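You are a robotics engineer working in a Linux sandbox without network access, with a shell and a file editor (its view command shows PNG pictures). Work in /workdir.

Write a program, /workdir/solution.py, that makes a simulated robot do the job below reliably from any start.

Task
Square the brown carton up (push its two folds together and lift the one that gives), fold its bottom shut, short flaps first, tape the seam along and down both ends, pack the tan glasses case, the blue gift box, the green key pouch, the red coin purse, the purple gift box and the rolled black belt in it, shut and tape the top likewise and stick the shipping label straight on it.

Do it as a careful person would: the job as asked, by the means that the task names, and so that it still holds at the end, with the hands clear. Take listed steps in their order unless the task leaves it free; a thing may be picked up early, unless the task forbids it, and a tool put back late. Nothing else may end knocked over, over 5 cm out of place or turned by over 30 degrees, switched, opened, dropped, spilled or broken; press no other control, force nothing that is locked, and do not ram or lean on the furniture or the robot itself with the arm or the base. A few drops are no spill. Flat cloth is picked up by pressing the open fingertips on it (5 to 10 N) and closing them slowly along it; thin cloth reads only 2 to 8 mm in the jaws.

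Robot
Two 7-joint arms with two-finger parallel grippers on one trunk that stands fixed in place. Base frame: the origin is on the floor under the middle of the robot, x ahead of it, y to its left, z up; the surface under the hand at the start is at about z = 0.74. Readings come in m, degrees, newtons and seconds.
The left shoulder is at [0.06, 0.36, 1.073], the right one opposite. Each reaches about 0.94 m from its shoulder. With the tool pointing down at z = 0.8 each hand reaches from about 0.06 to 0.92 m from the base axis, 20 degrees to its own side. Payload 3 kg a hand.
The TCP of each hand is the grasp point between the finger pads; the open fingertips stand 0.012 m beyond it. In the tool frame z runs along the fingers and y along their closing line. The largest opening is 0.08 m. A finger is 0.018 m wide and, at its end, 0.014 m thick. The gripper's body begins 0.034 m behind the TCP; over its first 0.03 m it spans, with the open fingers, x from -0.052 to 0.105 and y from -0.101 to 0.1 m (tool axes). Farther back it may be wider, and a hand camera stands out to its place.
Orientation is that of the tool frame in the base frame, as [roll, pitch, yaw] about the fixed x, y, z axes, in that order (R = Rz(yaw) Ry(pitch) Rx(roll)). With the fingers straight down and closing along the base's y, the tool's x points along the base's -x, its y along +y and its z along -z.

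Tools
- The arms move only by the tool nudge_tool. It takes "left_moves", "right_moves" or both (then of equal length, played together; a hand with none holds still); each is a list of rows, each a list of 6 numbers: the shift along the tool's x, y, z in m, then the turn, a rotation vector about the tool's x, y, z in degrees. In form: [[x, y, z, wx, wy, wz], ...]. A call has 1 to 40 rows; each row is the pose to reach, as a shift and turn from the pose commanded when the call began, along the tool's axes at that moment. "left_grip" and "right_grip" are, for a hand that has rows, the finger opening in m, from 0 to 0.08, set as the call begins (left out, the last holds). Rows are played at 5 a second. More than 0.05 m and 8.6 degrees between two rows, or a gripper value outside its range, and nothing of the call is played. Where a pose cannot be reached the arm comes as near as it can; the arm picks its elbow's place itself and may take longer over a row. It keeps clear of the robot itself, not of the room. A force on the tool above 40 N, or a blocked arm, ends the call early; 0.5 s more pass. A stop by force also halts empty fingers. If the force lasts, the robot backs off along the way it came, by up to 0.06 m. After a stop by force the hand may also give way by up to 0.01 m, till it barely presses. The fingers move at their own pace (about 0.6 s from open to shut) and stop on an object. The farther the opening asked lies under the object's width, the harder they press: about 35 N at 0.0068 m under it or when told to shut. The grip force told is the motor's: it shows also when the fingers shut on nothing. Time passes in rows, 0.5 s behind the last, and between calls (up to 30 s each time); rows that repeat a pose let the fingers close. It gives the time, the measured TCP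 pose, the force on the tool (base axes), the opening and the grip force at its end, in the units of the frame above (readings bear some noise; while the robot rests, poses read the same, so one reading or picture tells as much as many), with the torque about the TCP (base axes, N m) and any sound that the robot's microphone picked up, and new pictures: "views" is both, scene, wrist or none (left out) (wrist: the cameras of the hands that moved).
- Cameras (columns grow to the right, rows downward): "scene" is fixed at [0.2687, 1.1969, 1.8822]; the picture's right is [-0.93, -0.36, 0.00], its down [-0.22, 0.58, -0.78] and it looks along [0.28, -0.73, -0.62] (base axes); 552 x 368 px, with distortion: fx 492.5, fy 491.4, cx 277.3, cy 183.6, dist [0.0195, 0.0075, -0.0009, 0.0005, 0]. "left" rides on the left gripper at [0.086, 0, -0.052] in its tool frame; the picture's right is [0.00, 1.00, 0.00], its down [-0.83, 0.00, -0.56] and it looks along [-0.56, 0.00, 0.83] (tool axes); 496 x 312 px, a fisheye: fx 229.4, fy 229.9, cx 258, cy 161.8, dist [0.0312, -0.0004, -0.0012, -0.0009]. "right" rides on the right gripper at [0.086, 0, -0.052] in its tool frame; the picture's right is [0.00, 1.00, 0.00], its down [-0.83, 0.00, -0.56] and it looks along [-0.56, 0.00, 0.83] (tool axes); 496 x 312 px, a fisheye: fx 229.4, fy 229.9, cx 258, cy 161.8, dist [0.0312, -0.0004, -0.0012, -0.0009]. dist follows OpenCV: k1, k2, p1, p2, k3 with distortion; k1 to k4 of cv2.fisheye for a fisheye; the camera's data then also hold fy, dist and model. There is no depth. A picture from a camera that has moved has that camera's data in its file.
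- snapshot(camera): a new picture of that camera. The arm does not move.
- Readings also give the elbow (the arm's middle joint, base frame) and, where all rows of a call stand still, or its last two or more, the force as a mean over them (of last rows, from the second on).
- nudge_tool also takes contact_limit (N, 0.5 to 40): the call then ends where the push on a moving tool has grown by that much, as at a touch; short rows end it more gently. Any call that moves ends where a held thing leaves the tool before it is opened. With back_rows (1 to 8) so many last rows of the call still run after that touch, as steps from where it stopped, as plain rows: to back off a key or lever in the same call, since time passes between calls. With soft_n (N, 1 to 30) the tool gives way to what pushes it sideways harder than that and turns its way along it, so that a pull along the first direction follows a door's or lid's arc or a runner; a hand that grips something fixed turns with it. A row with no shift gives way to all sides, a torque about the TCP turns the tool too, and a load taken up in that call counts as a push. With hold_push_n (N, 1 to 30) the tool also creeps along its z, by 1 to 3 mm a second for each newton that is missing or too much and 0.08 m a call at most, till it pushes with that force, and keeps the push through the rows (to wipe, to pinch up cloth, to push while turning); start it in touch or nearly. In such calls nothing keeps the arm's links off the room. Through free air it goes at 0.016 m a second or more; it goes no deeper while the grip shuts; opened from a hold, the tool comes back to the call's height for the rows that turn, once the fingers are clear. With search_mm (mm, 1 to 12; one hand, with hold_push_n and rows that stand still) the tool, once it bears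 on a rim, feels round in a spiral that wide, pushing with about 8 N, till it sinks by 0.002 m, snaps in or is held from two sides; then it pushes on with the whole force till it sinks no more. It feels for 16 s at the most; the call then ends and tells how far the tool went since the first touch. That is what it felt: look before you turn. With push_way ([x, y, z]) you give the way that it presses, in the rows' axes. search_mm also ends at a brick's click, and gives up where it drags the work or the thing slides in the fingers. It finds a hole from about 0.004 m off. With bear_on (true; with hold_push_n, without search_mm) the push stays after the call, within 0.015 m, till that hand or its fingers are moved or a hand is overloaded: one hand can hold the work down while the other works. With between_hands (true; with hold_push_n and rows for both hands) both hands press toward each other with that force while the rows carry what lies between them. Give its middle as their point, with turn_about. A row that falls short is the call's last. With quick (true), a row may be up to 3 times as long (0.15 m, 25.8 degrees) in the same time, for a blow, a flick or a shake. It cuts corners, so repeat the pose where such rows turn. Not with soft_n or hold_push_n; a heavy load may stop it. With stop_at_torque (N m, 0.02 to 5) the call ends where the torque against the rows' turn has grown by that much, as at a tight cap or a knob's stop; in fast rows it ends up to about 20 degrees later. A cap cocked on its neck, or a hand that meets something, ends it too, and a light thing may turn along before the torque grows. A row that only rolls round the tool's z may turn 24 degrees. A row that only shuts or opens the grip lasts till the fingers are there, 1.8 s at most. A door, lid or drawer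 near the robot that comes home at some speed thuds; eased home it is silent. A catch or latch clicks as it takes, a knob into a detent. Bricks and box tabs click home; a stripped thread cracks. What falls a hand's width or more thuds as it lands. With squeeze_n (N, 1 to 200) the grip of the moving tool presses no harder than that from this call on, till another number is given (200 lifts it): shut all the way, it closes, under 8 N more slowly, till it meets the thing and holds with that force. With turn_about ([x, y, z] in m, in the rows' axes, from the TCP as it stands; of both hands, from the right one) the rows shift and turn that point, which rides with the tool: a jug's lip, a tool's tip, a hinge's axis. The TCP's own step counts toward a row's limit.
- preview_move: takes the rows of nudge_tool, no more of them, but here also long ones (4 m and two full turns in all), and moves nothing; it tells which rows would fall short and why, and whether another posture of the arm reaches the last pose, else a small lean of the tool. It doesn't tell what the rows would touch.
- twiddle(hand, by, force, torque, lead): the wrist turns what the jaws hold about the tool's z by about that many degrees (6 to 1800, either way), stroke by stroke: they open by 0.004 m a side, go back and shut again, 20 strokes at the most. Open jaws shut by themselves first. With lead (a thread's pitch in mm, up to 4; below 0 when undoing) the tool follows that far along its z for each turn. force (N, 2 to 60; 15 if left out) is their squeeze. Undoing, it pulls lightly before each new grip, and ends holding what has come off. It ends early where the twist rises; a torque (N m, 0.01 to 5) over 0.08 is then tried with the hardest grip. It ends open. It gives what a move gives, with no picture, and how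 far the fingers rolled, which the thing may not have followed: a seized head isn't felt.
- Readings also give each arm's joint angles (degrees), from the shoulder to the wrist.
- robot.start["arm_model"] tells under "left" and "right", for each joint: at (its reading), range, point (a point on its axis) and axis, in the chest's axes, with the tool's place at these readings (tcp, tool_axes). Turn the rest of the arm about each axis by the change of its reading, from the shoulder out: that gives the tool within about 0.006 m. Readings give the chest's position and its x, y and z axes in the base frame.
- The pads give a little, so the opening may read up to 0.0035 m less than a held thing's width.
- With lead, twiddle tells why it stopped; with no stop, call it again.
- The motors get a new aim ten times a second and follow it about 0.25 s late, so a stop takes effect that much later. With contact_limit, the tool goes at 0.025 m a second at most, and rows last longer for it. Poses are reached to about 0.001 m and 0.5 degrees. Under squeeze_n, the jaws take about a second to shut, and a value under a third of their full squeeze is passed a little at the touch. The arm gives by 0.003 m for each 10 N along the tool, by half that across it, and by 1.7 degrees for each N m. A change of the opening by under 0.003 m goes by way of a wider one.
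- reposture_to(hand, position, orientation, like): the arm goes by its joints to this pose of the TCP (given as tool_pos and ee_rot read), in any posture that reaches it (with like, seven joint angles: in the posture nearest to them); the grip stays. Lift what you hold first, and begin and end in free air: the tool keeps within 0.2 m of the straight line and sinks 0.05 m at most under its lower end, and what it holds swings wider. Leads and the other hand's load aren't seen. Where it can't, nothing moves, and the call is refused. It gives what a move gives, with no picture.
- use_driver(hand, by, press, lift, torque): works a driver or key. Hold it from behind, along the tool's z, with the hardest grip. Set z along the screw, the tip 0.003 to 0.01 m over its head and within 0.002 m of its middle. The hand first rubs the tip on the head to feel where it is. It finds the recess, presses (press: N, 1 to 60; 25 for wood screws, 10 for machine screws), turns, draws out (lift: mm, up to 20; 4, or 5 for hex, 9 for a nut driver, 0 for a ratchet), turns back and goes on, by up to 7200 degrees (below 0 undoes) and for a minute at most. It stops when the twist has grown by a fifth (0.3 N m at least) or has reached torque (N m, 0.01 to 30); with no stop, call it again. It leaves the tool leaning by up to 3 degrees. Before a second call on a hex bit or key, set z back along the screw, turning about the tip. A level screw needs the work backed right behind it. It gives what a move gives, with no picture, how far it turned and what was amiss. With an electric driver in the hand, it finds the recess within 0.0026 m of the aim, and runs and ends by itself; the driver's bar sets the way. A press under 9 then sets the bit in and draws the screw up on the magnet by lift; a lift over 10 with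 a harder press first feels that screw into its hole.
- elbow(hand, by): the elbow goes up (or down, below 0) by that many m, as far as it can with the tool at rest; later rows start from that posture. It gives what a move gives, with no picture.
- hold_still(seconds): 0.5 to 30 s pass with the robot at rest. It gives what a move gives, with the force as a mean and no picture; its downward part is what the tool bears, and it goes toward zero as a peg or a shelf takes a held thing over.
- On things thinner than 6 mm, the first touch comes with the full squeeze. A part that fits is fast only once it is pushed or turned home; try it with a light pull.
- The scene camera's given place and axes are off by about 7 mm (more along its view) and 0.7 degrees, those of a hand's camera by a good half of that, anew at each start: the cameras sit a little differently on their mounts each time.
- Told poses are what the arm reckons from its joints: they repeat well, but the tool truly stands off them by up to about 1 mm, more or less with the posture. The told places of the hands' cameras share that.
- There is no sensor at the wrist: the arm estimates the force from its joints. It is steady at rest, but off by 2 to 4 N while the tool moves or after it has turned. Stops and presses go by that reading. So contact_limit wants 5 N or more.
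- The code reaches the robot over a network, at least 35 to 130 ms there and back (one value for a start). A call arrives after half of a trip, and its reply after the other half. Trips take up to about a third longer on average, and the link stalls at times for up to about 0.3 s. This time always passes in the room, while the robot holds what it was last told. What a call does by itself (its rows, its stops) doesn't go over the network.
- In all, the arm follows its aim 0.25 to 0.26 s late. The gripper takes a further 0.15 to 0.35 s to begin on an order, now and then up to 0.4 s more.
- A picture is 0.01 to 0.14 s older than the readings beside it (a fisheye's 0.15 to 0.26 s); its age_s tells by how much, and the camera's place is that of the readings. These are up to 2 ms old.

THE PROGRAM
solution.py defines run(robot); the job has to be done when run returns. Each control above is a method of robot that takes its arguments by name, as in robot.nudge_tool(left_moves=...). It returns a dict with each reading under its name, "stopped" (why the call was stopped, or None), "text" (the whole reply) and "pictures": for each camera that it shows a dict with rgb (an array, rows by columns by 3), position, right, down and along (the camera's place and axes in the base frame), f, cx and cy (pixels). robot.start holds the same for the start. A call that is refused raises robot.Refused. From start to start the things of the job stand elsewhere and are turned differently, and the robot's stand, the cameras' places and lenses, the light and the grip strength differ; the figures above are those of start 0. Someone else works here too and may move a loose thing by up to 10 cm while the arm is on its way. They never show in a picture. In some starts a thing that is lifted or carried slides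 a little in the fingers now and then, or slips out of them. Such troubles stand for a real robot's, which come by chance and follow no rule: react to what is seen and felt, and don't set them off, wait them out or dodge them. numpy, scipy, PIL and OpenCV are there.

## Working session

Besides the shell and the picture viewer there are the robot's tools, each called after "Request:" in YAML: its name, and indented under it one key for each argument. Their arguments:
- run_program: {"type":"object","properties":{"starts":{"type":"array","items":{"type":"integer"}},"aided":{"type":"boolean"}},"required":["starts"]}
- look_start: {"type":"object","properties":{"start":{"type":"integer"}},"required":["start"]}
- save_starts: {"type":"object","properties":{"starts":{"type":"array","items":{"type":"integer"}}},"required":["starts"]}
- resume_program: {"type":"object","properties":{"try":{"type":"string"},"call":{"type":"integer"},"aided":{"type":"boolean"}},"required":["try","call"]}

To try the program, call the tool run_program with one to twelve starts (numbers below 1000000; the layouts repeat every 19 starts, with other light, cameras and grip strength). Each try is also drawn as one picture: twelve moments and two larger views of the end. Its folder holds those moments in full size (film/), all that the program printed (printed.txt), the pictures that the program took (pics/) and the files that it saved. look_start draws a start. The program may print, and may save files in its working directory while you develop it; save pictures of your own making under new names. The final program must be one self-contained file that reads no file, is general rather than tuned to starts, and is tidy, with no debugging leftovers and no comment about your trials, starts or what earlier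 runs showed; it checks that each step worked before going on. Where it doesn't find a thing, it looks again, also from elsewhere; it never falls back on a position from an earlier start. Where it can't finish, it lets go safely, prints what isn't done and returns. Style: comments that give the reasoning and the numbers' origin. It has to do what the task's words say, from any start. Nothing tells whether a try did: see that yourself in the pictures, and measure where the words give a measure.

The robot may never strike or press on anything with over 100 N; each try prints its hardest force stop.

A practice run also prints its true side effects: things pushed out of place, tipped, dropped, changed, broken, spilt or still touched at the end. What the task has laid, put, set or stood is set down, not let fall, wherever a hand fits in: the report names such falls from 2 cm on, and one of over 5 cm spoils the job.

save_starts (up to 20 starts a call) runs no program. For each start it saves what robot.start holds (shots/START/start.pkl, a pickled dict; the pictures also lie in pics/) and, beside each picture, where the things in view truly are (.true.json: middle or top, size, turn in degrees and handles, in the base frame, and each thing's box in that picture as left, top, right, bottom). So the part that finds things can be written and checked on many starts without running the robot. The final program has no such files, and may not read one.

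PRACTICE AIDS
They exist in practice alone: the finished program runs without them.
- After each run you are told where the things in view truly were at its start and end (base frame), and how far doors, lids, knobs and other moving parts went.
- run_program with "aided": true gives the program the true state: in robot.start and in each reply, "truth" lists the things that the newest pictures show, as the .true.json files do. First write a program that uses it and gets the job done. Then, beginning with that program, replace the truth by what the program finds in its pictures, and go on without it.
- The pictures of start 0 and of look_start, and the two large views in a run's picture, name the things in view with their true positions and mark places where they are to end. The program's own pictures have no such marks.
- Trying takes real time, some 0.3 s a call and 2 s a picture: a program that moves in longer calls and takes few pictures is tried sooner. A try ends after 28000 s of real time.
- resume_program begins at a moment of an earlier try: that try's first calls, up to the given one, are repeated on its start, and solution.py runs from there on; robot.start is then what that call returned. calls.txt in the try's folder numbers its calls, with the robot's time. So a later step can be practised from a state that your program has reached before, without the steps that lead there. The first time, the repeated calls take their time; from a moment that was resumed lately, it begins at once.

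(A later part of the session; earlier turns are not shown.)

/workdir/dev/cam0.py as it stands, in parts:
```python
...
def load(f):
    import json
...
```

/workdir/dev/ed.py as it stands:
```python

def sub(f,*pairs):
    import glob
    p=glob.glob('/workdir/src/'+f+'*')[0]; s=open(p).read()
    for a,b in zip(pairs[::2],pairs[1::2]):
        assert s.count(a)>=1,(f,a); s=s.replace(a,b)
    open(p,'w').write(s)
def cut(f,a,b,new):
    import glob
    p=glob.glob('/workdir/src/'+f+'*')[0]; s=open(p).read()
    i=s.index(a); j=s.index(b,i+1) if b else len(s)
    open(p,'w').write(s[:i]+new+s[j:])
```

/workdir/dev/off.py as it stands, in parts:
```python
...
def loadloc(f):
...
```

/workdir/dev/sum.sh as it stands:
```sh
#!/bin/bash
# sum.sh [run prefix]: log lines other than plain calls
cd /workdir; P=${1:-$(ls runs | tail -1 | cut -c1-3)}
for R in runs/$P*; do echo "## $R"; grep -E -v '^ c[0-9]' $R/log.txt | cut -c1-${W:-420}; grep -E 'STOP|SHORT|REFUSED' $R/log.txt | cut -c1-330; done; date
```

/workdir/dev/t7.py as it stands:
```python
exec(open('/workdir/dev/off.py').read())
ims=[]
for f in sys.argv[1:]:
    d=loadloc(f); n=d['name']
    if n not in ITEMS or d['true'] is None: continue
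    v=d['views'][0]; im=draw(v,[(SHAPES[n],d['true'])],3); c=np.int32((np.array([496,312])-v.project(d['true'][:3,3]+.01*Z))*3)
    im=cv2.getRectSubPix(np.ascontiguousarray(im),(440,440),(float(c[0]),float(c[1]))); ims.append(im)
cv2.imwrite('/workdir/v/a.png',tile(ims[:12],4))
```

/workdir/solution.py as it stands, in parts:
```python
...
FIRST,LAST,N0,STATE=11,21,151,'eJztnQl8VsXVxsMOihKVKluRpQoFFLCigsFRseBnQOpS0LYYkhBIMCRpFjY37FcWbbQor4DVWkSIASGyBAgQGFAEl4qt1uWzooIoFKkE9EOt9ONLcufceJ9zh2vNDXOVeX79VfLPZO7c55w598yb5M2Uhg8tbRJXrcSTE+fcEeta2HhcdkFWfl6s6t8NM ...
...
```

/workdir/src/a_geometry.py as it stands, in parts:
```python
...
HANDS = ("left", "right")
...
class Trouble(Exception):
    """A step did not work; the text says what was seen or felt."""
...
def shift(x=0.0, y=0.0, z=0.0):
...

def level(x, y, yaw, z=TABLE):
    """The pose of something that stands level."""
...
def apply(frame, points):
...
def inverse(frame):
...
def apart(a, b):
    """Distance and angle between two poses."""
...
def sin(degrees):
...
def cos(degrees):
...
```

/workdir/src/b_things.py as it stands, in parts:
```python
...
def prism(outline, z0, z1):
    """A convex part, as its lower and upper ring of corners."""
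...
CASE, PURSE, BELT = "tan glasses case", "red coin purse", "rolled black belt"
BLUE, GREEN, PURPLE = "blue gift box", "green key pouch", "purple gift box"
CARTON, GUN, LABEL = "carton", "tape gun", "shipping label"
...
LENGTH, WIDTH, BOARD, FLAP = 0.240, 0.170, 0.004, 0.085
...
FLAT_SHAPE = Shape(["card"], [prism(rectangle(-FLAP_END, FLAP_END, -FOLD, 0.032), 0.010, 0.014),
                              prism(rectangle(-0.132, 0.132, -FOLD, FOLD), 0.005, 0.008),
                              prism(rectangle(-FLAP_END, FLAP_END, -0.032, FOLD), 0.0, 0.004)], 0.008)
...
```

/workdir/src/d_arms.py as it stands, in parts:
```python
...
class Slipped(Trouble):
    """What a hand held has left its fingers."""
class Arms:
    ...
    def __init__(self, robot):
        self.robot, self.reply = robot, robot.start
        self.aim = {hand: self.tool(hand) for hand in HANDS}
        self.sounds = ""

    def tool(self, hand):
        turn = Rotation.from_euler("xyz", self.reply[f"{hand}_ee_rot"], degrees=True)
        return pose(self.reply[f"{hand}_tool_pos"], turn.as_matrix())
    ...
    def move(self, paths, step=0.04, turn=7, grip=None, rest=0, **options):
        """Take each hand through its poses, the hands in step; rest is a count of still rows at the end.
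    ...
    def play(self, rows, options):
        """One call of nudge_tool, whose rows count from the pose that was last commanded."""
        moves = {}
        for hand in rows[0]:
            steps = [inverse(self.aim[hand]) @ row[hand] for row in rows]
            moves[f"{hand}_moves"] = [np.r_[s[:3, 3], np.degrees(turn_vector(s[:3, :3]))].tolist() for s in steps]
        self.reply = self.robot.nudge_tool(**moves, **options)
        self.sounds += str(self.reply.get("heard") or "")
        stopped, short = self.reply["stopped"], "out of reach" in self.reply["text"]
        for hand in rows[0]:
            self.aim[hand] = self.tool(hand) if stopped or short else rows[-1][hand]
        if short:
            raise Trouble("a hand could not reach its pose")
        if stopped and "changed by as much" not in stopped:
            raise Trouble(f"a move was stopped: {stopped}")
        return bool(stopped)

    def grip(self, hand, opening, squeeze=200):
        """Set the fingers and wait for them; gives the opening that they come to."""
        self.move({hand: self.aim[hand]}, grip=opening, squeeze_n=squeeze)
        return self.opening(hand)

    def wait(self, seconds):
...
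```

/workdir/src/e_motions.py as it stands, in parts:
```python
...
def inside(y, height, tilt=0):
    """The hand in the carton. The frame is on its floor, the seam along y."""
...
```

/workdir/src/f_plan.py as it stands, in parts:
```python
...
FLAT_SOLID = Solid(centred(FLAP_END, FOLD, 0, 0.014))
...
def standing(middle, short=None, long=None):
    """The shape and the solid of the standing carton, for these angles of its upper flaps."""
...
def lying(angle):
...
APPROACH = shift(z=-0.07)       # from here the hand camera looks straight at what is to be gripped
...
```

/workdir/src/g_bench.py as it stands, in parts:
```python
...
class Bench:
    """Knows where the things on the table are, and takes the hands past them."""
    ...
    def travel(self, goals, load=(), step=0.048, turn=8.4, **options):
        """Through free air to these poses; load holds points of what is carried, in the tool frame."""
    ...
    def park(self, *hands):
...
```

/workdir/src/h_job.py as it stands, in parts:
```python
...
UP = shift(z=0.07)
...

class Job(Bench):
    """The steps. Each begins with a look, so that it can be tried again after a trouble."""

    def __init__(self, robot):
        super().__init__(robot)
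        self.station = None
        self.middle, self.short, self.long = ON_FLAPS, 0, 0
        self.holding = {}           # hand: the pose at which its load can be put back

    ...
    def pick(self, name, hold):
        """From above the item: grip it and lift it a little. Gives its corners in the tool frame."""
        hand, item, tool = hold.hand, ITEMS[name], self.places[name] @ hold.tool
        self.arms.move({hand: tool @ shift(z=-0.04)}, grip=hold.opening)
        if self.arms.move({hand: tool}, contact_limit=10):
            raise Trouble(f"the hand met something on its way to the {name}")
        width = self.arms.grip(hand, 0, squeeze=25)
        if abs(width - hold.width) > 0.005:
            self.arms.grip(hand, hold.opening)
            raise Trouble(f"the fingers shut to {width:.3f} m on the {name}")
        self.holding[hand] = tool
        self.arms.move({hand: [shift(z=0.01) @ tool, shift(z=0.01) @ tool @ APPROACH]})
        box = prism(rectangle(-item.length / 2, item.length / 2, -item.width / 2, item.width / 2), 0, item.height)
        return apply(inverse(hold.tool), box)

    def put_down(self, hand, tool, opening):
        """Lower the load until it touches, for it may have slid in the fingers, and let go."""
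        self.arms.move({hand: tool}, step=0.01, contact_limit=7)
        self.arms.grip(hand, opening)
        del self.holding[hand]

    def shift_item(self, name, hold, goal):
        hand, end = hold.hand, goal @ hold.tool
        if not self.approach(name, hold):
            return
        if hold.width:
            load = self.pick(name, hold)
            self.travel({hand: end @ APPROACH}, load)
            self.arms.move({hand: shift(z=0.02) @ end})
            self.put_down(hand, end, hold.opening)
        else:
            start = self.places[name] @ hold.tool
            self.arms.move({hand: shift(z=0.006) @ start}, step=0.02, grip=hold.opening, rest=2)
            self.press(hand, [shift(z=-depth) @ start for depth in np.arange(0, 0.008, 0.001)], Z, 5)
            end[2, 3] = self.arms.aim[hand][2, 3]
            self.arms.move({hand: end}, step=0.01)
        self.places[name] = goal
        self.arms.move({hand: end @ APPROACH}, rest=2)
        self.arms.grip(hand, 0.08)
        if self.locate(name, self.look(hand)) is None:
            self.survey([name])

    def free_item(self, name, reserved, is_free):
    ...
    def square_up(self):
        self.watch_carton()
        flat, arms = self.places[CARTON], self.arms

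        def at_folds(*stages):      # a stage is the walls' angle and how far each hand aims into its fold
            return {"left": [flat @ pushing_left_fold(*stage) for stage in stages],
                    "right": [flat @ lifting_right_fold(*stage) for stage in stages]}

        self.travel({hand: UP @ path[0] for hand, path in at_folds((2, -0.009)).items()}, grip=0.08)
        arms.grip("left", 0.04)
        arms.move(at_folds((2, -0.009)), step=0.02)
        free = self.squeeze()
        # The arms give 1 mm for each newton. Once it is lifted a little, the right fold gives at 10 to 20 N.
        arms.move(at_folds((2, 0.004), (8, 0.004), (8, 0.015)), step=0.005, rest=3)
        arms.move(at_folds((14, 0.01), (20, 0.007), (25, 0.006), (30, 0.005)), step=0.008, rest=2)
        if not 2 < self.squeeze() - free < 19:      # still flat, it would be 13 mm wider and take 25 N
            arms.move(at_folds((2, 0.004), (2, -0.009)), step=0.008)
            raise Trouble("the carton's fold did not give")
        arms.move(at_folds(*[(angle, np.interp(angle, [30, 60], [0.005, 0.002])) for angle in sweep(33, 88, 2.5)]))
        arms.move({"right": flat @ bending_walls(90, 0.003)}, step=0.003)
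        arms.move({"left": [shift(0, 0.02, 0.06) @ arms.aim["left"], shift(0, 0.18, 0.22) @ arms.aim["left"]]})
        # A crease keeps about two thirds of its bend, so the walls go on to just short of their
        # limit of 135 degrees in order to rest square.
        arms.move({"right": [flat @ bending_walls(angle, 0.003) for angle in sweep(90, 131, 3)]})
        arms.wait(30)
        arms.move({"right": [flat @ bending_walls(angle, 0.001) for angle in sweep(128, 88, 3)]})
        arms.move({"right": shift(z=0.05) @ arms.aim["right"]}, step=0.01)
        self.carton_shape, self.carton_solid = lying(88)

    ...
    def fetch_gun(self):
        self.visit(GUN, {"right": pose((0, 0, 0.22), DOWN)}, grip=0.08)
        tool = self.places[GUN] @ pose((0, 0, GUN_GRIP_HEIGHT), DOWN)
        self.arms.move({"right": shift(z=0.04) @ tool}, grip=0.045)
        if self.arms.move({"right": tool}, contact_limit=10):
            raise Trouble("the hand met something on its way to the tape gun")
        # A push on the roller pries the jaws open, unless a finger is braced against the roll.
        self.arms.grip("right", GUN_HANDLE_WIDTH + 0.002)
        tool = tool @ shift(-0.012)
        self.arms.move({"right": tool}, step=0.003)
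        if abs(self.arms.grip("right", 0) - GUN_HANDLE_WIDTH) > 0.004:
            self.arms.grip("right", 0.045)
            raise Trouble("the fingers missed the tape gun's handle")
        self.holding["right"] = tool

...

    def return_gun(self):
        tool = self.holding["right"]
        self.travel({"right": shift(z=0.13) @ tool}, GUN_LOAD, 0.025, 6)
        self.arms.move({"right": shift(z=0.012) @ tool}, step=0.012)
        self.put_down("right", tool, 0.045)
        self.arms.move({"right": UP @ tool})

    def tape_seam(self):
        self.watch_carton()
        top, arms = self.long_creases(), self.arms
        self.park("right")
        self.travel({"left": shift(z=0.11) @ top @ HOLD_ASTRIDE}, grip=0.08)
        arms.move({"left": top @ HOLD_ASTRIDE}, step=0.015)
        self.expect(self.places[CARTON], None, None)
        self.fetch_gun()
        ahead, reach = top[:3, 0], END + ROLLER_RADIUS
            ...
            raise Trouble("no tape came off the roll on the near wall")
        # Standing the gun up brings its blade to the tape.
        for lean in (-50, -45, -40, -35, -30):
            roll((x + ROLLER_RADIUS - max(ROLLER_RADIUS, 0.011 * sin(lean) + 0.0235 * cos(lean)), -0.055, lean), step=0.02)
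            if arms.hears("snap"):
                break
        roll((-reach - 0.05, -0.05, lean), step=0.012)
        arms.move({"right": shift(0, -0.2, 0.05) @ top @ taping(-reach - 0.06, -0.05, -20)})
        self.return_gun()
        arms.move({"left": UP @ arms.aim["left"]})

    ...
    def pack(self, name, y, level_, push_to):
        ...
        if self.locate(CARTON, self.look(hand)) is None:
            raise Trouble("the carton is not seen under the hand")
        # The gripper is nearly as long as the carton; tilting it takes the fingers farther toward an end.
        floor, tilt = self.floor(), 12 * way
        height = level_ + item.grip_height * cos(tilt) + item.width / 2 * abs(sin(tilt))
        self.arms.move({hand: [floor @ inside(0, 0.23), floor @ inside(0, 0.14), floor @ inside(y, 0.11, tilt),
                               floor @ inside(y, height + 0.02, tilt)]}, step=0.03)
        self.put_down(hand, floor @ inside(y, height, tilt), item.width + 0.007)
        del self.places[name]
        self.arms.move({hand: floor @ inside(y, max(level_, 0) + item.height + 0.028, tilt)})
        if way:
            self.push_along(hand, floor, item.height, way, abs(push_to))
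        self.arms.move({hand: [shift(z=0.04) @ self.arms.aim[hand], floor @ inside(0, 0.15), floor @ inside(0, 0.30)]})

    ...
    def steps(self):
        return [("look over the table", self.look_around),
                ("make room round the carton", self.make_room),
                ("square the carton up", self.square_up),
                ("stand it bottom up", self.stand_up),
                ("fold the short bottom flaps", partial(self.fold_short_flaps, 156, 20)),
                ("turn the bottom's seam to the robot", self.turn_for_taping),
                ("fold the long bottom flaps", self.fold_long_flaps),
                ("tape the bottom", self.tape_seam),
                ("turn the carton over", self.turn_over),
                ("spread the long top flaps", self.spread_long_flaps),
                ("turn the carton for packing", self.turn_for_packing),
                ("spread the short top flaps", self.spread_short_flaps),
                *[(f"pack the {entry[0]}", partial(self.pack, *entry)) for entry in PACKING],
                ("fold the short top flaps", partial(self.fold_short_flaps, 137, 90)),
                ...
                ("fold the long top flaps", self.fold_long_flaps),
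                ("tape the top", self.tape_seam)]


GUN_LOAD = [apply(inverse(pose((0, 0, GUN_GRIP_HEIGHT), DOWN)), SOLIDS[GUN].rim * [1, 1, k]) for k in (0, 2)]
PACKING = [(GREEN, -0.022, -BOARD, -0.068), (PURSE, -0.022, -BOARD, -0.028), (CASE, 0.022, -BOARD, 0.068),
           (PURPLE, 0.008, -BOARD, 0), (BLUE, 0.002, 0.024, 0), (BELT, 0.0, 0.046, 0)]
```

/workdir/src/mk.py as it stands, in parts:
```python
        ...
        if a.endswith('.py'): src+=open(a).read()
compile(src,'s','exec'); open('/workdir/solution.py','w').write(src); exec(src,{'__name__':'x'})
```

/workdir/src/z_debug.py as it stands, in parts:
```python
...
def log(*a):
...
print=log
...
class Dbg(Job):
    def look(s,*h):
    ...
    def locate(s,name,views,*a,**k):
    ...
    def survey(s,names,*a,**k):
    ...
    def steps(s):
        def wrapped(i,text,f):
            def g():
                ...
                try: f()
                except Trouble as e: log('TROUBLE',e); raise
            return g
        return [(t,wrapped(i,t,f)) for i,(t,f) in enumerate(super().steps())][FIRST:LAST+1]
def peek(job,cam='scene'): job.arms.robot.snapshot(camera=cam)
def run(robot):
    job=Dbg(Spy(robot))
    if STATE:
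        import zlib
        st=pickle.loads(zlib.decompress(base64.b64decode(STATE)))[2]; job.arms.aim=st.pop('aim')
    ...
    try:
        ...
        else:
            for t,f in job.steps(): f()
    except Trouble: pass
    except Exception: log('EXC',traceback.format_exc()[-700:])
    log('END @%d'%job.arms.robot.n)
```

```bash
cd /workdir
cat > /tmp/p.py <<'E'
exec(open('/workdir/dev/ed.py').read())
sub('d_','''        self.sounds = ""

    def tool''','''        self.sounds = ""
        self.trail = []         # the rows since the hands were last in free air, with the fingers' openings

    def tool''',
'''        self.reply = self.robot.nudge_tool(**moves, **options)
''','''        before = {hand: self.aim[hand] for hand in rows[0]}
        openings = {f"{hand}_grip": min(self.opening(hand), 0.08) for hand in before if f"{hand}_grip" in options}
        self.reply = self.robot.nudge_tool(**moves, **options)
''',
'''        if short:
''','''        came_to = np.argmin([sum(np.dot(apart(row[hand], self.aim[hand]), (1, 0.002)) for hand in row) for row in rows])
        self.trail.append(([before] + rows[:came_to], openings))
        if stopped and "left the tool" in stopped:
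            raise Slipped("the load slipped out of the fingers")
        if short:
''',
'''    def grip(self, hand, opening''','''    def retrace(self):
        """Go back the way the hands came, which is known to be free."""
        for rows, openings in self.trail[::-1]:
            self.play(rows[::-1], openings)
        self.trail = []

    def grip(self, hand, opening''',
'''        self.aim[hand] = self.tool(hand)

''','''        self.aim[hand], self.trail = self.tool(hand), []

''')
sub('h_','arms.wait(30)','arms.wait(55)',
'self.holding = {}           # hand: the pose at which its load can be put back','self.load = None',
'self.holding[hand] = tool\n        self.arms.move({hand: [shift(z=0.01) @ tool, shift(z=0.01) @ tool @ APPROACH]})\n','',
'''                box = prism(''','''        box = prism(''',
'''        return apply(inverse(hold.tool), box)
''','''        self.load = Load(name, hand, tool, hold.opening, apply(inverse(hold.tool), box))
        self.arms.move({hand: [shift(z=0.01) @ tool, shift(z=0.01) @ tool @ APPROACH]})
''',' Gives its corners in the tool frame.','',
'''        del self.holding[hand]
''','''        self.load, self.arms.trail = None, []

    def put_back(self):
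        """Return the load to where it was taken from, gently enough for the heavy tape gun."""
        _, hand, tool, opening, corners = self.load
        self.travel({hand: shift(z=0.11) @ tool}, corners, 0.025, 6)
        self.arms.move({hand: shift(z=0.012) @ tool}, step=0.012)
        self.put_down(hand, tool, opening)
        self.arms.move({hand: UP @ tool})
''',
'''            load = self.pick(name, hold)
            self.travel({hand: end @ APPROACH}, load)''','''            self.pick(name, hold)
            self.travel({hand: end @ APPROACH}, self.load.corners)''',
'self.holding["right"] = tool','self.load = Load(GUN, "right", tool, 0.045, GUN_LOAD)','self.return_gun()','self.put_back()',
'''class Job(Bench):''','''class Load(NamedTuple):
    """What a hand carries: where it was gripped, the opening that frees it, its corners in the tool frame."""
    name: str
    hand: str
    taken_at: np.ndarray
    opening: float
    corners: np.ndarray


class Job(Bench):''')
cut('h_','    def return_gun','    def tape_seam','')
cut('h_','        load = self.pick(name, hold)\n        self.travel({hand: self.floor()','        del self.places[name]','''        self.pick(name, hold)
        self.travel({hand: self.floor() @ inside(0, 0.26)}, self.load.corners)
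        if self.locate(CARTON, self.look(hand)) is None:
            raise Trouble("the carton is not seen under the hand")
        # The gripper is nearly as long as the carton; tilting it takes the fingers farther toward an end.
        # The stack's first item comes down on the roomy side too, so that no finger lands on a neighbour.
        floor, side = self.floor(), way or int(level_ < 0)

        def over(y, tilt, room):
            return floor @ inside(y, level_ + room + item.grip_height * cos(tilt) + item.width / 2 * abs(sin(tilt)), tilt)

        self.arms.move({hand: [floor @ inside(0, 0.23), floor @ inside(0, 0.14),
                               floor @ inside(0.022 * side, 0.11, 12 * side), over(0.022 * side, 12 * side, 0.02)]}, step=0.03)
        self.put_down(hand, [over(0.022 * side, 12 * side, 0.006), over(y, 12 * way, 0.006), over(y, 12 * way, 0)],
                      item.width + 0.007)
''')
cut('h_','PACKING = ',None,'''PACKING = [(CASE, 0.022, -BOARD, 0.069), (PURPLE, -0.022, -BOARD, -0.068), (GREEN, -0.022, -BOARD, -0.034),
           (PURSE, 0.006, -BOARD, 0), (BLUE, 0.002, 0.020, 0), (BELT, 0.0, 0.042, 0)]


def run(robot):
    Job(robot).do()
''')
sub('h_','''                ("tape the top", self.tape_seam)]
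''','''                ("tape the top", self.tape_seam)]

    def recover(self, trouble):
        """Get the hands out of the work and empty, and find what has slipped from them."""
        fallen = None
        if isinstance(trouble, Slipped) and self.load:
            fallen, self.load = self.load.name, None
        elif self.load and self.load.name == GUN:
            self.arms.move({"right": shift(z=0.02) @ self.arms.aim["right"] @ shift(0.06, 0.015)}, step=0.01)
        elif not self.load:
            self.arms.retrace()
        if self.load:
            self.put_back()
        self.park(*HANDS)
        if fallen:
            self.survey([fallen])

    def do(self):
        steps, tries = self.steps(), 0
        while steps and tries < 4:
            text, step = steps[0]
            try:
                step()
                steps, tries = steps[1:], 0
            except (Trouble, self.arms.robot.Refused) as trouble:
                print(f"Trying to {text}: {trouble}.")
                tries += 1
                try:
                    self.recover(trouble)
                except (Trouble, self.arms.robot.Refused) as second:
                    print(f"Backing off: {second}.")
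                    break
        self.park(*HANDS)
        print("Not done: " + "; ".join(text for text, _ in steps) if steps else "Done.")
''')
sub('z_',"""                except Trouble as e: log('TROUBLE',e); raise""","""                except Trouble as e:
                    log('TROUBLE',e)
                    if HALT and not isinstance(e,Slipped): raise KeyError('halt')
                    raise
                if i==LAST<22:
                    st={k:v for k,v in s.__dict__.items() if k not in('arms','carton_shape','carton_solid')}; st['aim']=s.arms.aim
                    st['cs']=s.carton_shape.__dict__; st['cl']=s.carton_solid.__dict__
                    pickle.dump((i+1,s.arms.robot.n,st),open('state_%d.pkl'%s.arms.robot.n,'wb')); raise KeyError('halt')""",
"    except Trouble: pass\n","    except Trouble: pass\n    except KeyError as e:\n        if 'halt' not in str(e): log('EXC',traceback.format_exc()[-700:])\n")
sub('mk',"src+='\\nFIRST","src+='\\nHALT=%d'%('halt' in sys.argv)+'\\nFIRST")
E
python3 /tmp/p.py; src/mk.py 21 runs/050_start129/state_151.pkl halt
```

```text
(no output)
```

Request:
resume_program:
  try: "050_start129"
  call: 151
  aided: true

```text
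start 129: the program ran to its end; ended at 453 s after 22 calls; force stops 0; side effects: none; picture: runs/053_start129/film.png
truly, at the start (base frame, m): tan glasses case middle [0.608, 0.483, 0.756], turned -77.0 degrees; brown carton inside top [0.693, 0.085, 0.828], turned -90.0 degrees; blue gift box middle [0.819, -0.485, 0.751], turned 177.0 degrees; green key pouch middle [0.603, -0.438, 0.751], turned 75.0 degrees; red coin purse middle [0.736, 0.469, 0.752], turned 40.0 degrees; purple gift box middle [0.919, -0.475, 0.754], turned -99.0 degrees; rolled black belt middle [0.61, 0.356, 0.755], turned -43.0 degrees; shipping label middle [0.848, 0.35, 0.815], turned -90.0 degrees; brown carton back bottom flap middle [0.644, -0.085, 0.752], turned to 0.0 degrees (shut 90.0, open 0.0); brown carton right bottom flap middle [0.648, -0.12, 0.745], turned to -0.0 degrees (shut 90.0, open 0.0); brown carton back wall middle [0.738, -0.085, 0.752], turned to 178.0 degrees (shut 90.0, open 0.0); brown carton right wall middle [0.738, -0.12, 0.745], turned to 2.0 degrees (shut 90.0, open 0.0); red tape gun middle [0.752, -0.3, 0.769], turned 0.0 degrees; brown carton right top flap middle [0.828, -0.12, 0.745], turned to -0.0 degrees (shut 90.0, open 0.0); brown carton back top flap middle [0.832, -0.085, 0.752], turned to 0.0 degrees (shut 90.0, open 0.0); brown carton front bottom flap middle [0.644, 0.085, 0.742], turned to 0.0 degrees (shut 90.0, open 0.0)
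truly, at the end (base frame, m): brown carton middle [0.555, 0.001, 0.792], turned 88.0 degrees; tan glasses case middle [0.644, 0.026, 0.762], turned -2.0 degrees; brown carton inside top [0.642, -0.002, 0.748], turned 88.0 degrees; blue gift box middle [0.819, -0.485, 0.751], turned 177.0 degrees; green key pouch middle [0.603, -0.438, 0.751], turned 75.0 degrees; red coin purse middle [0.736, 0.469, 0.752], turned 40.0 degrees; purple gift box middle [0.919, -0.475, 0.754], turned -99.0 degrees; rolled black belt middle [0.61, 0.356, 0.755], turned -43.0 degrees; shipping label middle [0.848, 0.35, 0.815], turned -90.0 degrees; brown carton back bottom flap middle [0.686, 0.002, 0.742], turned to 89.9 degrees (shut 90.0, open 0.0); brown carton right bottom flap middle [0.647, 0.079, 0.746], turned to 89.9 degrees (shut 90.0, open 0.0); brown carton front bottom flap middle [0.599, -0.001, 0.742], turned to 90.1 degrees (shut 90.0, open 0.0); brown carton back wall middle [0.729, 0.0, 0.793], turned to 92.2 degrees (shut 90.0, open 0.0); brown carton right wall middle [0.648, 0.122, 0.793], turned to 87.8 degrees (shut 90.0, open 0.0); brown carton left wall middle [0.637, -0.121, 0.793], turned to 87.8 degrees (shut 90.0, open 0.0); brown carton back top flap middle [0.752, -0.001, 0.88], turned to -32.5 degrees (shut 90.0, open 0.0)
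truly, parts that move: brown carton back bottom flap turns from 90 (shut) to 0 (open) degrees: 0 at the start, 0 to 89.9 on the way, 89.9 at the end; brown carton right bottom flap turns from 90 (shut) to 0 (open) degrees: -0 at the start, -0 to 89.9 on the way, 89.9 at the end; brown carton back wall turns from 90 (shut) to 0 (open) degrees: 178 at the start, 92.2 to 178 on the way, 92.2 at the end; brown carton right wall turns from 90 (shut) to 0 (open) degrees: 2 at the start, 2 to 87.8 on the way, 87.8 at the end; brown carton right top flap turns from 90 (shut) to 0 (open) degrees: -0 at the start, -68.8 to 0.1 on the way, -33.1 at the end; brown carton back top flap turns from 90 (shut) to 0 (open) degrees: 0 at the start, -32.5 to 0 on the way, -32.5 at the end; brown carton front bottom flap turns from 90 (shut) to 0 (open) degrees: 0 at the start, 0 to 90.1 on the way, 90.1 at the end; brown carton front top flap turns from 90 (shut) to 0 (open) degrees: -32.5 at the start, -32.5 to -32.5 on the way, -32.5 at the end
```

```bash
cd /workdir && W=260 dev/sum.sh
```

```text
## runs/053_start129
STEP 11 spread the short top flaps @151
LOC carton (641 0 -91.6) err(-1 2 0) off 5 f0.85
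STEP 12 pack the tan glasses case @158
LOC tan (638 479 -74.7) err(-0 1 0) off 31 f0.12 s0.89 f0.98
LOC tan (638 479 -74.7) err(0 1 0) off 1 f1.00
LOC carton (641 0 -91.3) off 1 f0.80
EXC Traceback (most recent call last):
  File "solution.py", line 1816, in run
    elif hasattr(job,'do'): job.do()
                            ~~~~~~^^
  File "solution.py", line 1700, in do
    step()
    ~~~~^^
  File "solution.py", line 1794, in g
    try: f()
         ~^^
  File "solution.py", line 1643, in pack
    self.arms.move({hand: floor @ inside(y, max(level_, 0) + item.height + 0.028, tilt)})
                                                                                  ^^^^
NameError: name 'tilt' is not defined

END @173
 c172 t452 |L 650 22 778 F2,0,0 w48  STOP stopped in row 4 (left hand): the force on the tool changed by as much as was asked; the commanded pose now lies on the row's line, as far along as the tool got
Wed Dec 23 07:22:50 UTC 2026
```

```bash
cd /workdir && cat > /tmp/p.py <<'E'
exec(open('/workdir/dev/ed.py').read())
sub('h_','item.height + 0.028, tilt)','item.height + 0.028, 12 * way)')
sub('mk',"exec(src,{'__name__':'x'})","""G={'__name__':'x'}; exec(src,G)
import dis,builtins
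def lint(c):
    for i in dis.get_instructions(c):
        if i.opname=='LOAD_GLOBAL' and i.argval not in G and not hasattr(builtins,i.argval) and i.argval!='experiment': print('UNDEFINED',i.argval,c.co_name)
    for k in c.co_consts:
        if hasattr(k,'co_code'): lint(k)
lint(compile(src,'s','exec'))""")
E
python3 /tmp/p.py; src/mk.py 21 runs/050_start129/state_151.pkl halt
```

```text
(no output)
```

Request:
resume_program:
  try: "050_start129"
  call: 151
  aided: true

```text
start 129: the program ran to its end; ended at 707 s after 135 calls; force stops 0; side effects: purple gift box was let fall 4 cm into its place; picture: runs/054_start129/film.png
truly, at the start (base frame, m): tan glasses case middle [0.608, 0.483, 0.756], turned -77.0 degrees; brown carton inside top [0.693, 0.085, 0.828], turned -90.0 degrees; blue gift box middle [0.819, -0.485, 0.751], turned 177.0 degrees; green key pouch middle [0.603, -0.438, 0.751], turned 75.0 degrees; red coin purse middle [0.736, 0.469, 0.752], turned 40.0 degrees; purple gift box middle [0.919, -0.475, 0.754], turned -99.0 degrees; rolled black belt middle [0.61, 0.356, 0.755], turned -43.0 degrees; shipping label middle [0.848, 0.35, 0.815], turned -90.0 degrees; brown carton back bottom flap middle [0.644, -0.085, 0.752], turned to 0.0 degrees (shut 90.0, open 0.0); brown carton right bottom flap middle [0.648, -0.12, 0.745], turned to -0.0 degrees (shut 90.0, open 0.0); brown carton back wall middle [0.738, -0.085, 0.752], turned to 178.0 degrees (shut 90.0, open 0.0); brown carton right wall middle [0.738, -0.12, 0.745], turned to 2.0 degrees (shut 90.0, open 0.0); red tape gun middle [0.752, -0.3, 0.769], turned 0.0 degrees; brown carton right top flap middle [0.828, -0.12, 0.745], turned to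 -0.0 degrees (shut 90.0, open 0.0); brown carton back top flap middle [0.832, -0.085, 0.752], turned to 0.0 degrees (shut 90.0, open 0.0); brown carton front bottom flap middle [0.644, 0.085, 0.742], turned to 0.0 degrees (shut 90.0, open 0.0)
truly, at the end (base frame, m): brown carton middle [0.555, 0.001, 0.792], turned 88.0 degrees; tan glasses case middle [0.645, 0.095, 0.763], turned -1.0 degrees; brown carton inside top [0.642, -0.003, 0.748], turned 88.0 degrees; blue gift box middle [0.819, -0.485, 0.751], turned 177.0 degrees; green key pouch middle [0.603, -0.438, 0.751], turned 75.0 degrees; red coin purse middle [0.736, 0.469, 0.752], turned 40.0 degrees; purple gift box middle [0.911, -0.478, 0.762], turned -102.0 degrees; rolled black belt middle [0.61, 0.356, 0.755], turned -43.0 degrees; shipping label middle [0.848, 0.35, 0.815], turned -90.0 degrees; brown carton left top flap middle [0.637, -0.145, 0.876], turned to -32.7 degrees (shut 90.0, open 0.0); brown carton right top flap middle [0.647, 0.146, 0.875], turned to -33.6 degrees (shut 90.0, open 0.0); brown carton back top flap middle [0.752, -0.001, 0.88], turned to -32.5 degrees (shut 90.0, open 0.0); brown carton left wall middle [0.637, -0.121, 0.793], turned to 87.8 degrees (shut 90.0, open 0.0); brown carton front top flap middle [0.532, 0.002, 0.879], turned to -32.5 degrees (shut 90.0, open 0.0); brown carton right wall middle [0.647, 0.122, 0.793], turned to 87.8 degrees (shut 90.0, open 0.0); red tape gun middle [0.758, -0.299, 0.769], turned 0.0 degrees
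truly, parts that move: brown carton back bottom flap turns from 90 (shut) to 0 (open) degrees: 0 at the start, 0 to 89.9 on the way, 89.9 at the end; brown carton right bottom flap turns from 90 (shut) to 0 (open) degrees: -0 at the start, -0 to 89.9 on the way, 89.9 at the end; brown carton back wall turns from 90 (shut) to 0 (open) degrees: 178 at the start, 92.2 to 178 on the way, 92.2 at the end; brown carton right wall turns from 90 (shut) to 0 (open) degrees: 2 at the start, 2 to 87.8 on the way, 87.8 at the end; brown carton right top flap turns from 90 (shut) to 0 (open) degrees: -0 at the start, -69.7 to 0.1 on the way, -33.6 at the end; brown carton back top flap turns from 90 (shut) to 0 (open) degrees: 0 at the start, -32.5 to 0 on the way, -32.5 at the end; brown carton front bottom flap turns from 90 (shut) to 0 (open) degrees: 0 at the start, 0 to 90.1 on the way, 90.1 at the end; brown carton front top flap turns from 90 (shut) to 0 (open) degrees: -32.5 at the start, -32.5 to -32.5 on the way, -32.5 at the end
```

```bash
cd /workdir && sed -i 's/cut -c1-330/sed "s,the force on the tool changed.*,touch," | cut -c1-250/' dev/sum.sh; W=260 dev/sum.sh
```

```text
## runs/054_start129
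STEP 11 spread the short top flaps @151
LOC carton (641 0 -91.6) err(-1 2 0) off 5 f0.85
STEP 12 pack the tan glasses case @158
LOC tan (638 479 -74.8) err(-0 1 0) off 31 f0.13 s0.89 f0.99
LOC tan (638 479 -74.7) err(0 1 0) off 1 f1.00
LOC carton (641 -0 -91.8) off 1 f0.77
STEP 13 pack the purple gift box @179
SHIFT purple gift box right carry 700 -517 740
LOC purple (918 -476 -99.5) err(-1 -1 -1) off 60 f0.25 s0.78 f0.97
SHIFT purple gift box right carry 700 -476 740
LOC purple (918 -476 -99.5) err(-1 -1 -0) off 1 f0.95
TROUBLE the load slipped out of the fingers
Trying to pack the purple gift box: the load slipped out of the fingers.
SURVEY s0.44 s0.52 f0.66
SURVEY purple (918 -480 -98.8) err(7 -2 3) [ 6.5 -0.6  4.6 -0.  -0.2  0.4] [-5.  -1.4  3.8 -0.3 -0.3 -0.1]
STEP 13 pack the purple gift box @204
SHIFT purple gift box right carry 700 -480 740
LOC purple (918 -480 -98.8) err(7 -2 3) off None f0.41 s0.64 f0.43
SURVEY s0.44 s0.52 f0.65
SURVEY purple (918 -481 -99.3) err(7 -3 3) [ 6.5 -0.6  4.6 -0.  -0.2  0.4] [-5.  -1.4  3.8 -0.3 -0.3 -0.1]
SHIFT purple gift box right carry 700 -481 740
LOC purple (918 -481 -99.3) err(7 -3 3) off None f0.42 s0.64 f0.46
SURVEY s0.45 s0.52 f0.69
SURVEY purple (918 -480 -95.7) err(7 -2 6) [ 6.5 -0.6  4.6 -0.  -0.2  0.4] [-5.  -1.4  3.8 -0.3 -0.3 -0.1]
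SHIFT purple gift box right carry 700 -480 740
LOC purple (918 -480 -95.7) err(7 -2 6) off None f0.42 s0.61 f0.44
SURVEY s0.44 s0.52 f0.67
SURVEY purple (918 -481 -99.1) err(7 -3 3) [ 6.5 -0.6  4.6 -0.  -0.2  0.4] [-5.  -1.4  3.8 -0.3 -0.3 -0.1]
SHIFT purple gift box right carry 700 -481 740
LOC purple (901 -473 -103.6) err(-10 5 -2) off 23 f0.41 s0.65 f0.51
SHIFT purple gift box right carry 700 -473 740
LOC purple (901 -473 -103.6) err(-10 5 -2) off None f0.47 s0.58 f0.47
SURVEY s0.43 s0.52 f0.69
SURVEY purple (918 -481 -98.9) err(7 -3 3) [ 6.5 -0.6  4.6 -0.  -0.2  0.4] [-5.  -1.4  3.8 -0.3 -0.3 -0.1]
SHIFT purple gift box right carry 700 -481 740
LOC purple (901 -473 -103.0) err(-10 5 -1) off 23 f0.41 s0.64 f0.50
SHIFT purple gift box right carry 700 -473 740
LOC purple (901 -473 -103.0) err(-10 5 -1) off None f0.40 s0.59 f0.44
SURVEY s0.43 s0.51 f0.66
SURVEY purple (918 -481 -99.3) err(7 -3 3) [ 6.5 -0.6  4.6 -0.  -0.2  0.4] [-5.  -1.4  3.8 -0.3 -0.3 -0.1]
TROUBLE the fingers cannot get at the purple gift box
END @286
 c190 t490 |R 879 -472 832 F-1,-2,-1 w30  STOP stopped in row 3 (right hand): the held thing left the tool; the commanded pose is now the measured one
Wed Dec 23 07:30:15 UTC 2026
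```

```bash
cd /workdir && grep -A12 'c180 ' runs/054*/log.txt | cut -c1-120; grep -A12 'STEP 16' runs/052*/log.txt | cut -c1-120; grep -A14 'STEP 15' runs/052*/log.txt | cut -c1-120; ls runs/054*/*.pkl | tr '\n' ' ' | sed 's,runs/054_start129/,,g'; python3 dev/t7.py runs/054*/loc_18*.pkl runs/054*/loc_20*.pkl runs/054*/loc_16[0-5].pkl
```

```text
 c180 t470 |L 560 380 1080 F1,0,-2 w80 
 c181 t471 reposture_to |L 560 380 1080 F1,0,-1 w80 
 c182 t477 |R 884 -448 818 F0,4,1 w80 
LOC purple (918 -476 -99.5) err(-1 -1 -1) off 60 f0.25 s0.78 f0.97
SHIFT purple gift box right carry 700 -476 740
 c184 t481 |R 884 -470 823 F-1,2,0 w80 
LOC purple (918 -476 -99.5) err(-1 -1 -0) off 1 f0.95
 c186 t483 |R 899 -474 797 F-1,2,1 w80 
 c187 t485 |R 918 -476 762 F0,0,-1 w80 
 c188 t488 |R 918 -477 763 F0,0,0 w70 
 c189 t489 |R 883 -470 832 F1,0,-1 w62 
 c190 t490 |R 879 -472 832 F-1,-2,-1 w30  STOP stopped in row 3 (right hand): the held thing left the tool; the commande
TROUBLE the load slipped out of the fingers
STEP 16 pack the blue gift box @257
 c258 t616 |R 791 -484 824 F-1,1,1 w80 
LOC blue (818 -486 -2.8) err(-1 -1 0) off 1 f0.94
 c260 t618 |R 800 -485 796 F-1,1,0 w76 
 c261 t620 |R 810 -485 758 F1,0,1 w76 
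 c262 t622 |R 810 -485 758 F1,0,0 w58 
 c263 t623 |R 792 -484 835 F1,1,-2 w58 
 c264 t625 |R 752 -344 898 F1,1,1 w18  STOP stopped in row 10 (right hand): the held thing left the tool; the commanded 
TROUBLE a move was stopped: stopped in row 10 (right hand): the held thing left the tool; the commanded pose is now the 
END @264
STEP 15 pack the purple gift box @228
SHIFT purple gift box right carry 700 -517 740
 c229 t559 |L 558 380 1080 F0,0,-2 w79 
 c230 t565 |R 884 -451 816 F1,1,1 w80 
LOC purple (919 -476 -99.7) err(-0 -1 -1) off 60 f0.21 s0.75 f0.97
SHIFT purple gift box right carry 700 -476 740
 c232 t569 |R 884 -470 824 F-1,1,1 w80 
LOC purple (919 -476 -99.5) err(-0 -1 -1) off 1 f0.97
 c234 t571 |R 899 -472 797 F-1,2,3 w80 
 c235 t573 |R 918 -476 762 F0,-1,-1 w80 
 c236 t574 |R 918 -476 762 F0,-1,-1 w70 
 c237 t576 |R 885 -470 832 F-1,0,-3 w70 
 c238 t579 |R 666 -476 823 F0,-1,-2 w70 
 c239 t580 |R 699 -476 783 F-1,-1,-1 w70 
 c240 t582 |R 699 -477 762 F1,-1,0 w70 
loc_154.pkl loc_162.pkl loc_164.pkl loc_170.pkl loc_183.pkl loc_185.pkl loc_208.pkl loc_223.pkl loc_239.pkl loc_254.pkl loc_256.pkl loc_272.pkl loc_274.pkl state_151.pkl state_158.pkl state_179.pkl state_204.pkl sur_204.pkl sur_220.pkl sur_235.pkl sur_251.pkl sur_268.pkl sur_286.pkl 
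```

View /workdir/v/a.png

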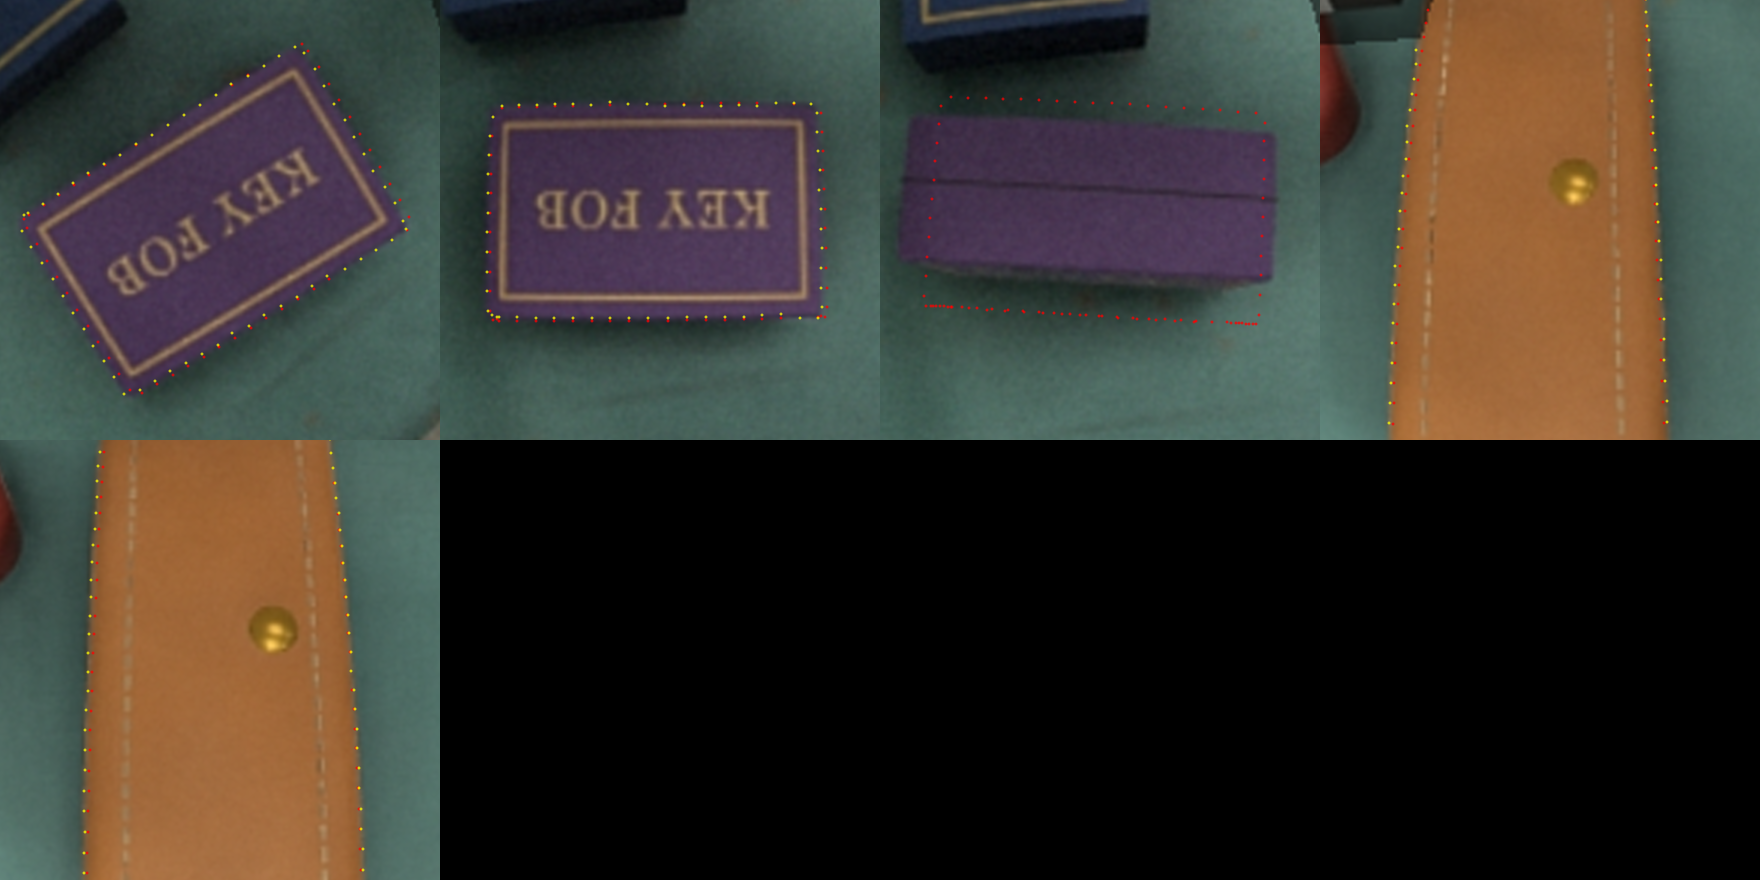

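```bash
cd /workdir
cat dev/t2.py; ls runs/*/sur_*.pkl | wc -l; ls -d runs/03[6-9]* runs/04*; cat > dev/t10.py <<'E'
# carton relocation from perturbed priors
exec(open('/workdir/dev/off.py').read())
rng=np.random.default_rng(0)
for f in sys.argv[1:]:
    d=loadloc(f); n=d['name']
    if n!=CARTON: continue
    b=Bench.__new__(Bench); b.places=dict(d['places']); b.places[n]=d['prior']; h=d['carton'][0]
    b.carton_shape,b.carton_solid=standing(*d['carton'][1:]) if h[0]<.13 else (FLAT_SHAPE,FLAT_SOLID) if h[2]<.01 else lying(88)
    b.locate(n,d['views']); T=b.places[n]; o=[]; t=time.time()
    for k in range(4):
        a=rng.uniform(0,360); r=(.02,.05,.08,.1)[k]; b.places[n]=shift(r*cos(a),r*sin(a))@T@level(0,0,rng.uniform(-20,20),0)
        off=b.locate(n,d['views']); o.append(None if off is None else '%.0f/%.0f'%(apart(b.places[n],T)[0]*1000,apart(b.places[n],T)[1]))
    print(f[5:],d['carton'][1:],len(d['views']),o,'%.1fs'%((time.time()-t)/4))
E
python3 dev/t10.py runs/050_start125/loc*.pkl runs/052*/loc_1[6-9]*.pkl
```

```text
exec(open('/workdir/dev/off.py').read())
SH={**{n:i.shape for n,i in ITEMS.items()},GUN:GUN_SHAPE,LABEL:LABEL_SHAPE,CARTON:FLAT_SHAPE}
for R in sorted(glob.glob('runs/037*')):
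    s=int(R.split('start')[1]); T=truth(s); t0=time.time()
    mounts={h:np.zeros(6) for h in HANDS}
    V=[loadview(f,mounts) for f in sorted(glob.glob(R+'/pics/00[146]_[lr]*.png'))]
    F={}
    for n,sh in SH.items():
        yaws=[0] if n==BELT else range(-180,180,8) if n==GUN else range(-90,90,4) if n==CARTON else range(-90,90,10)
        F[n]=search(V,sh,yaws,ground=['table'] if n in ITEMS else None)
    t1=time.time()
    P,sup=fit(V,[(SH[n],F[n][0]) for n in SH],(10,6,3,2),True)
    print(s,'t %.1f %.1f'%(t1-t0,time.time()-t1),*[np.round(mounts[h]*([1000]*3+[57.3]*3),1) for h in HANDS])
    o=''
    for n,p,u in zip(SH,P,sup):
        d=(p-T[n])[:2,3]*1000; o+=' %s %.2f %.2f(%.0f %.0f %.0f)'%(n.split()[0][:4],F[n][1],u,*d,wrap(yaw_(p)-yaw_(T[n]),180) if n!=BELT else 0)
    print('  ',o)
    if s==int(sys.argv[1]): cv2.imwrite('v/a.png',tile([draw(v,zip(SH.values(),P),1.6) for v in V[2:]],2))
15
runs/037_start101
runs/037_start102
runs/037_start103
runs/037_start111
runs/037_start114
runs/037_start118
runs/038_start110
runs/038_start114
runs/038_start115
runs/038_start118
runs/039_start110
runs/040_start110
runs/041_start110
runs/042_start110
runs/043_start110
runs/044_start110
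runs/045_start110
runs/046_start110
runs/047_start110
runs/048_start110
runs/049_start110
050_start125/loc_12.pkl (0.136, 0, 0) 2 ['0/0', '0/0', '0/0', '0/0'] 0.3s
050_start125/loc_124.pkl (0.136, None, None) 2 ['1/1', None, None, None] 0.4s
050_start125/loc_137.pkl (0.052, 0, 0) 2 ['0/0', '1/0', None, '0/0'] 0.3s
050_start125/loc_144.pkl (0.052, 0, -33) 2 ['0/0', None, '0/0', '0/0'] 0.5s
050_start125/loc_154.pkl (0.052, 0, -33) 2 ['0/0', None, None, '0/0'] 0.4s
050_start125/loc_19.pkl (0.136, 0, 0) 2 ['0/0', '1/0', '0/0', '0/0'] 0.2s
050_start125/loc_22.pkl (0.136, 0, 0) 2 ['0/0', '0/0', '0/0', '0/0'] 0.2s
050_start125/loc_37.pkl (0.136, 0, 0) 2 ['2/1', None, None, None] 0.4s
050_start125/loc_45.pkl (0.136, 0, 0) 2 ['0/0', None, '0/0', '1/1'] 0.5s
050_start125/loc_53.pkl (0.136, None, 0) 2 ['0/0', '0/0', '0/0', '0/0'] 0.7s
050_start125/loc_63.pkl (0.136, None, 0) 2 ['0/0', '0/0', '0/0', None] 0.5s
050_start125/loc_71.pkl (0.136, None, 50) 2 ['0/0', '0/0', None, None] 0.3s
052_start129/loc_172.pkl (0.052, -33, -33) 1 ['0/0', '0/0', '0/0', '0/0'] 0.3s
```

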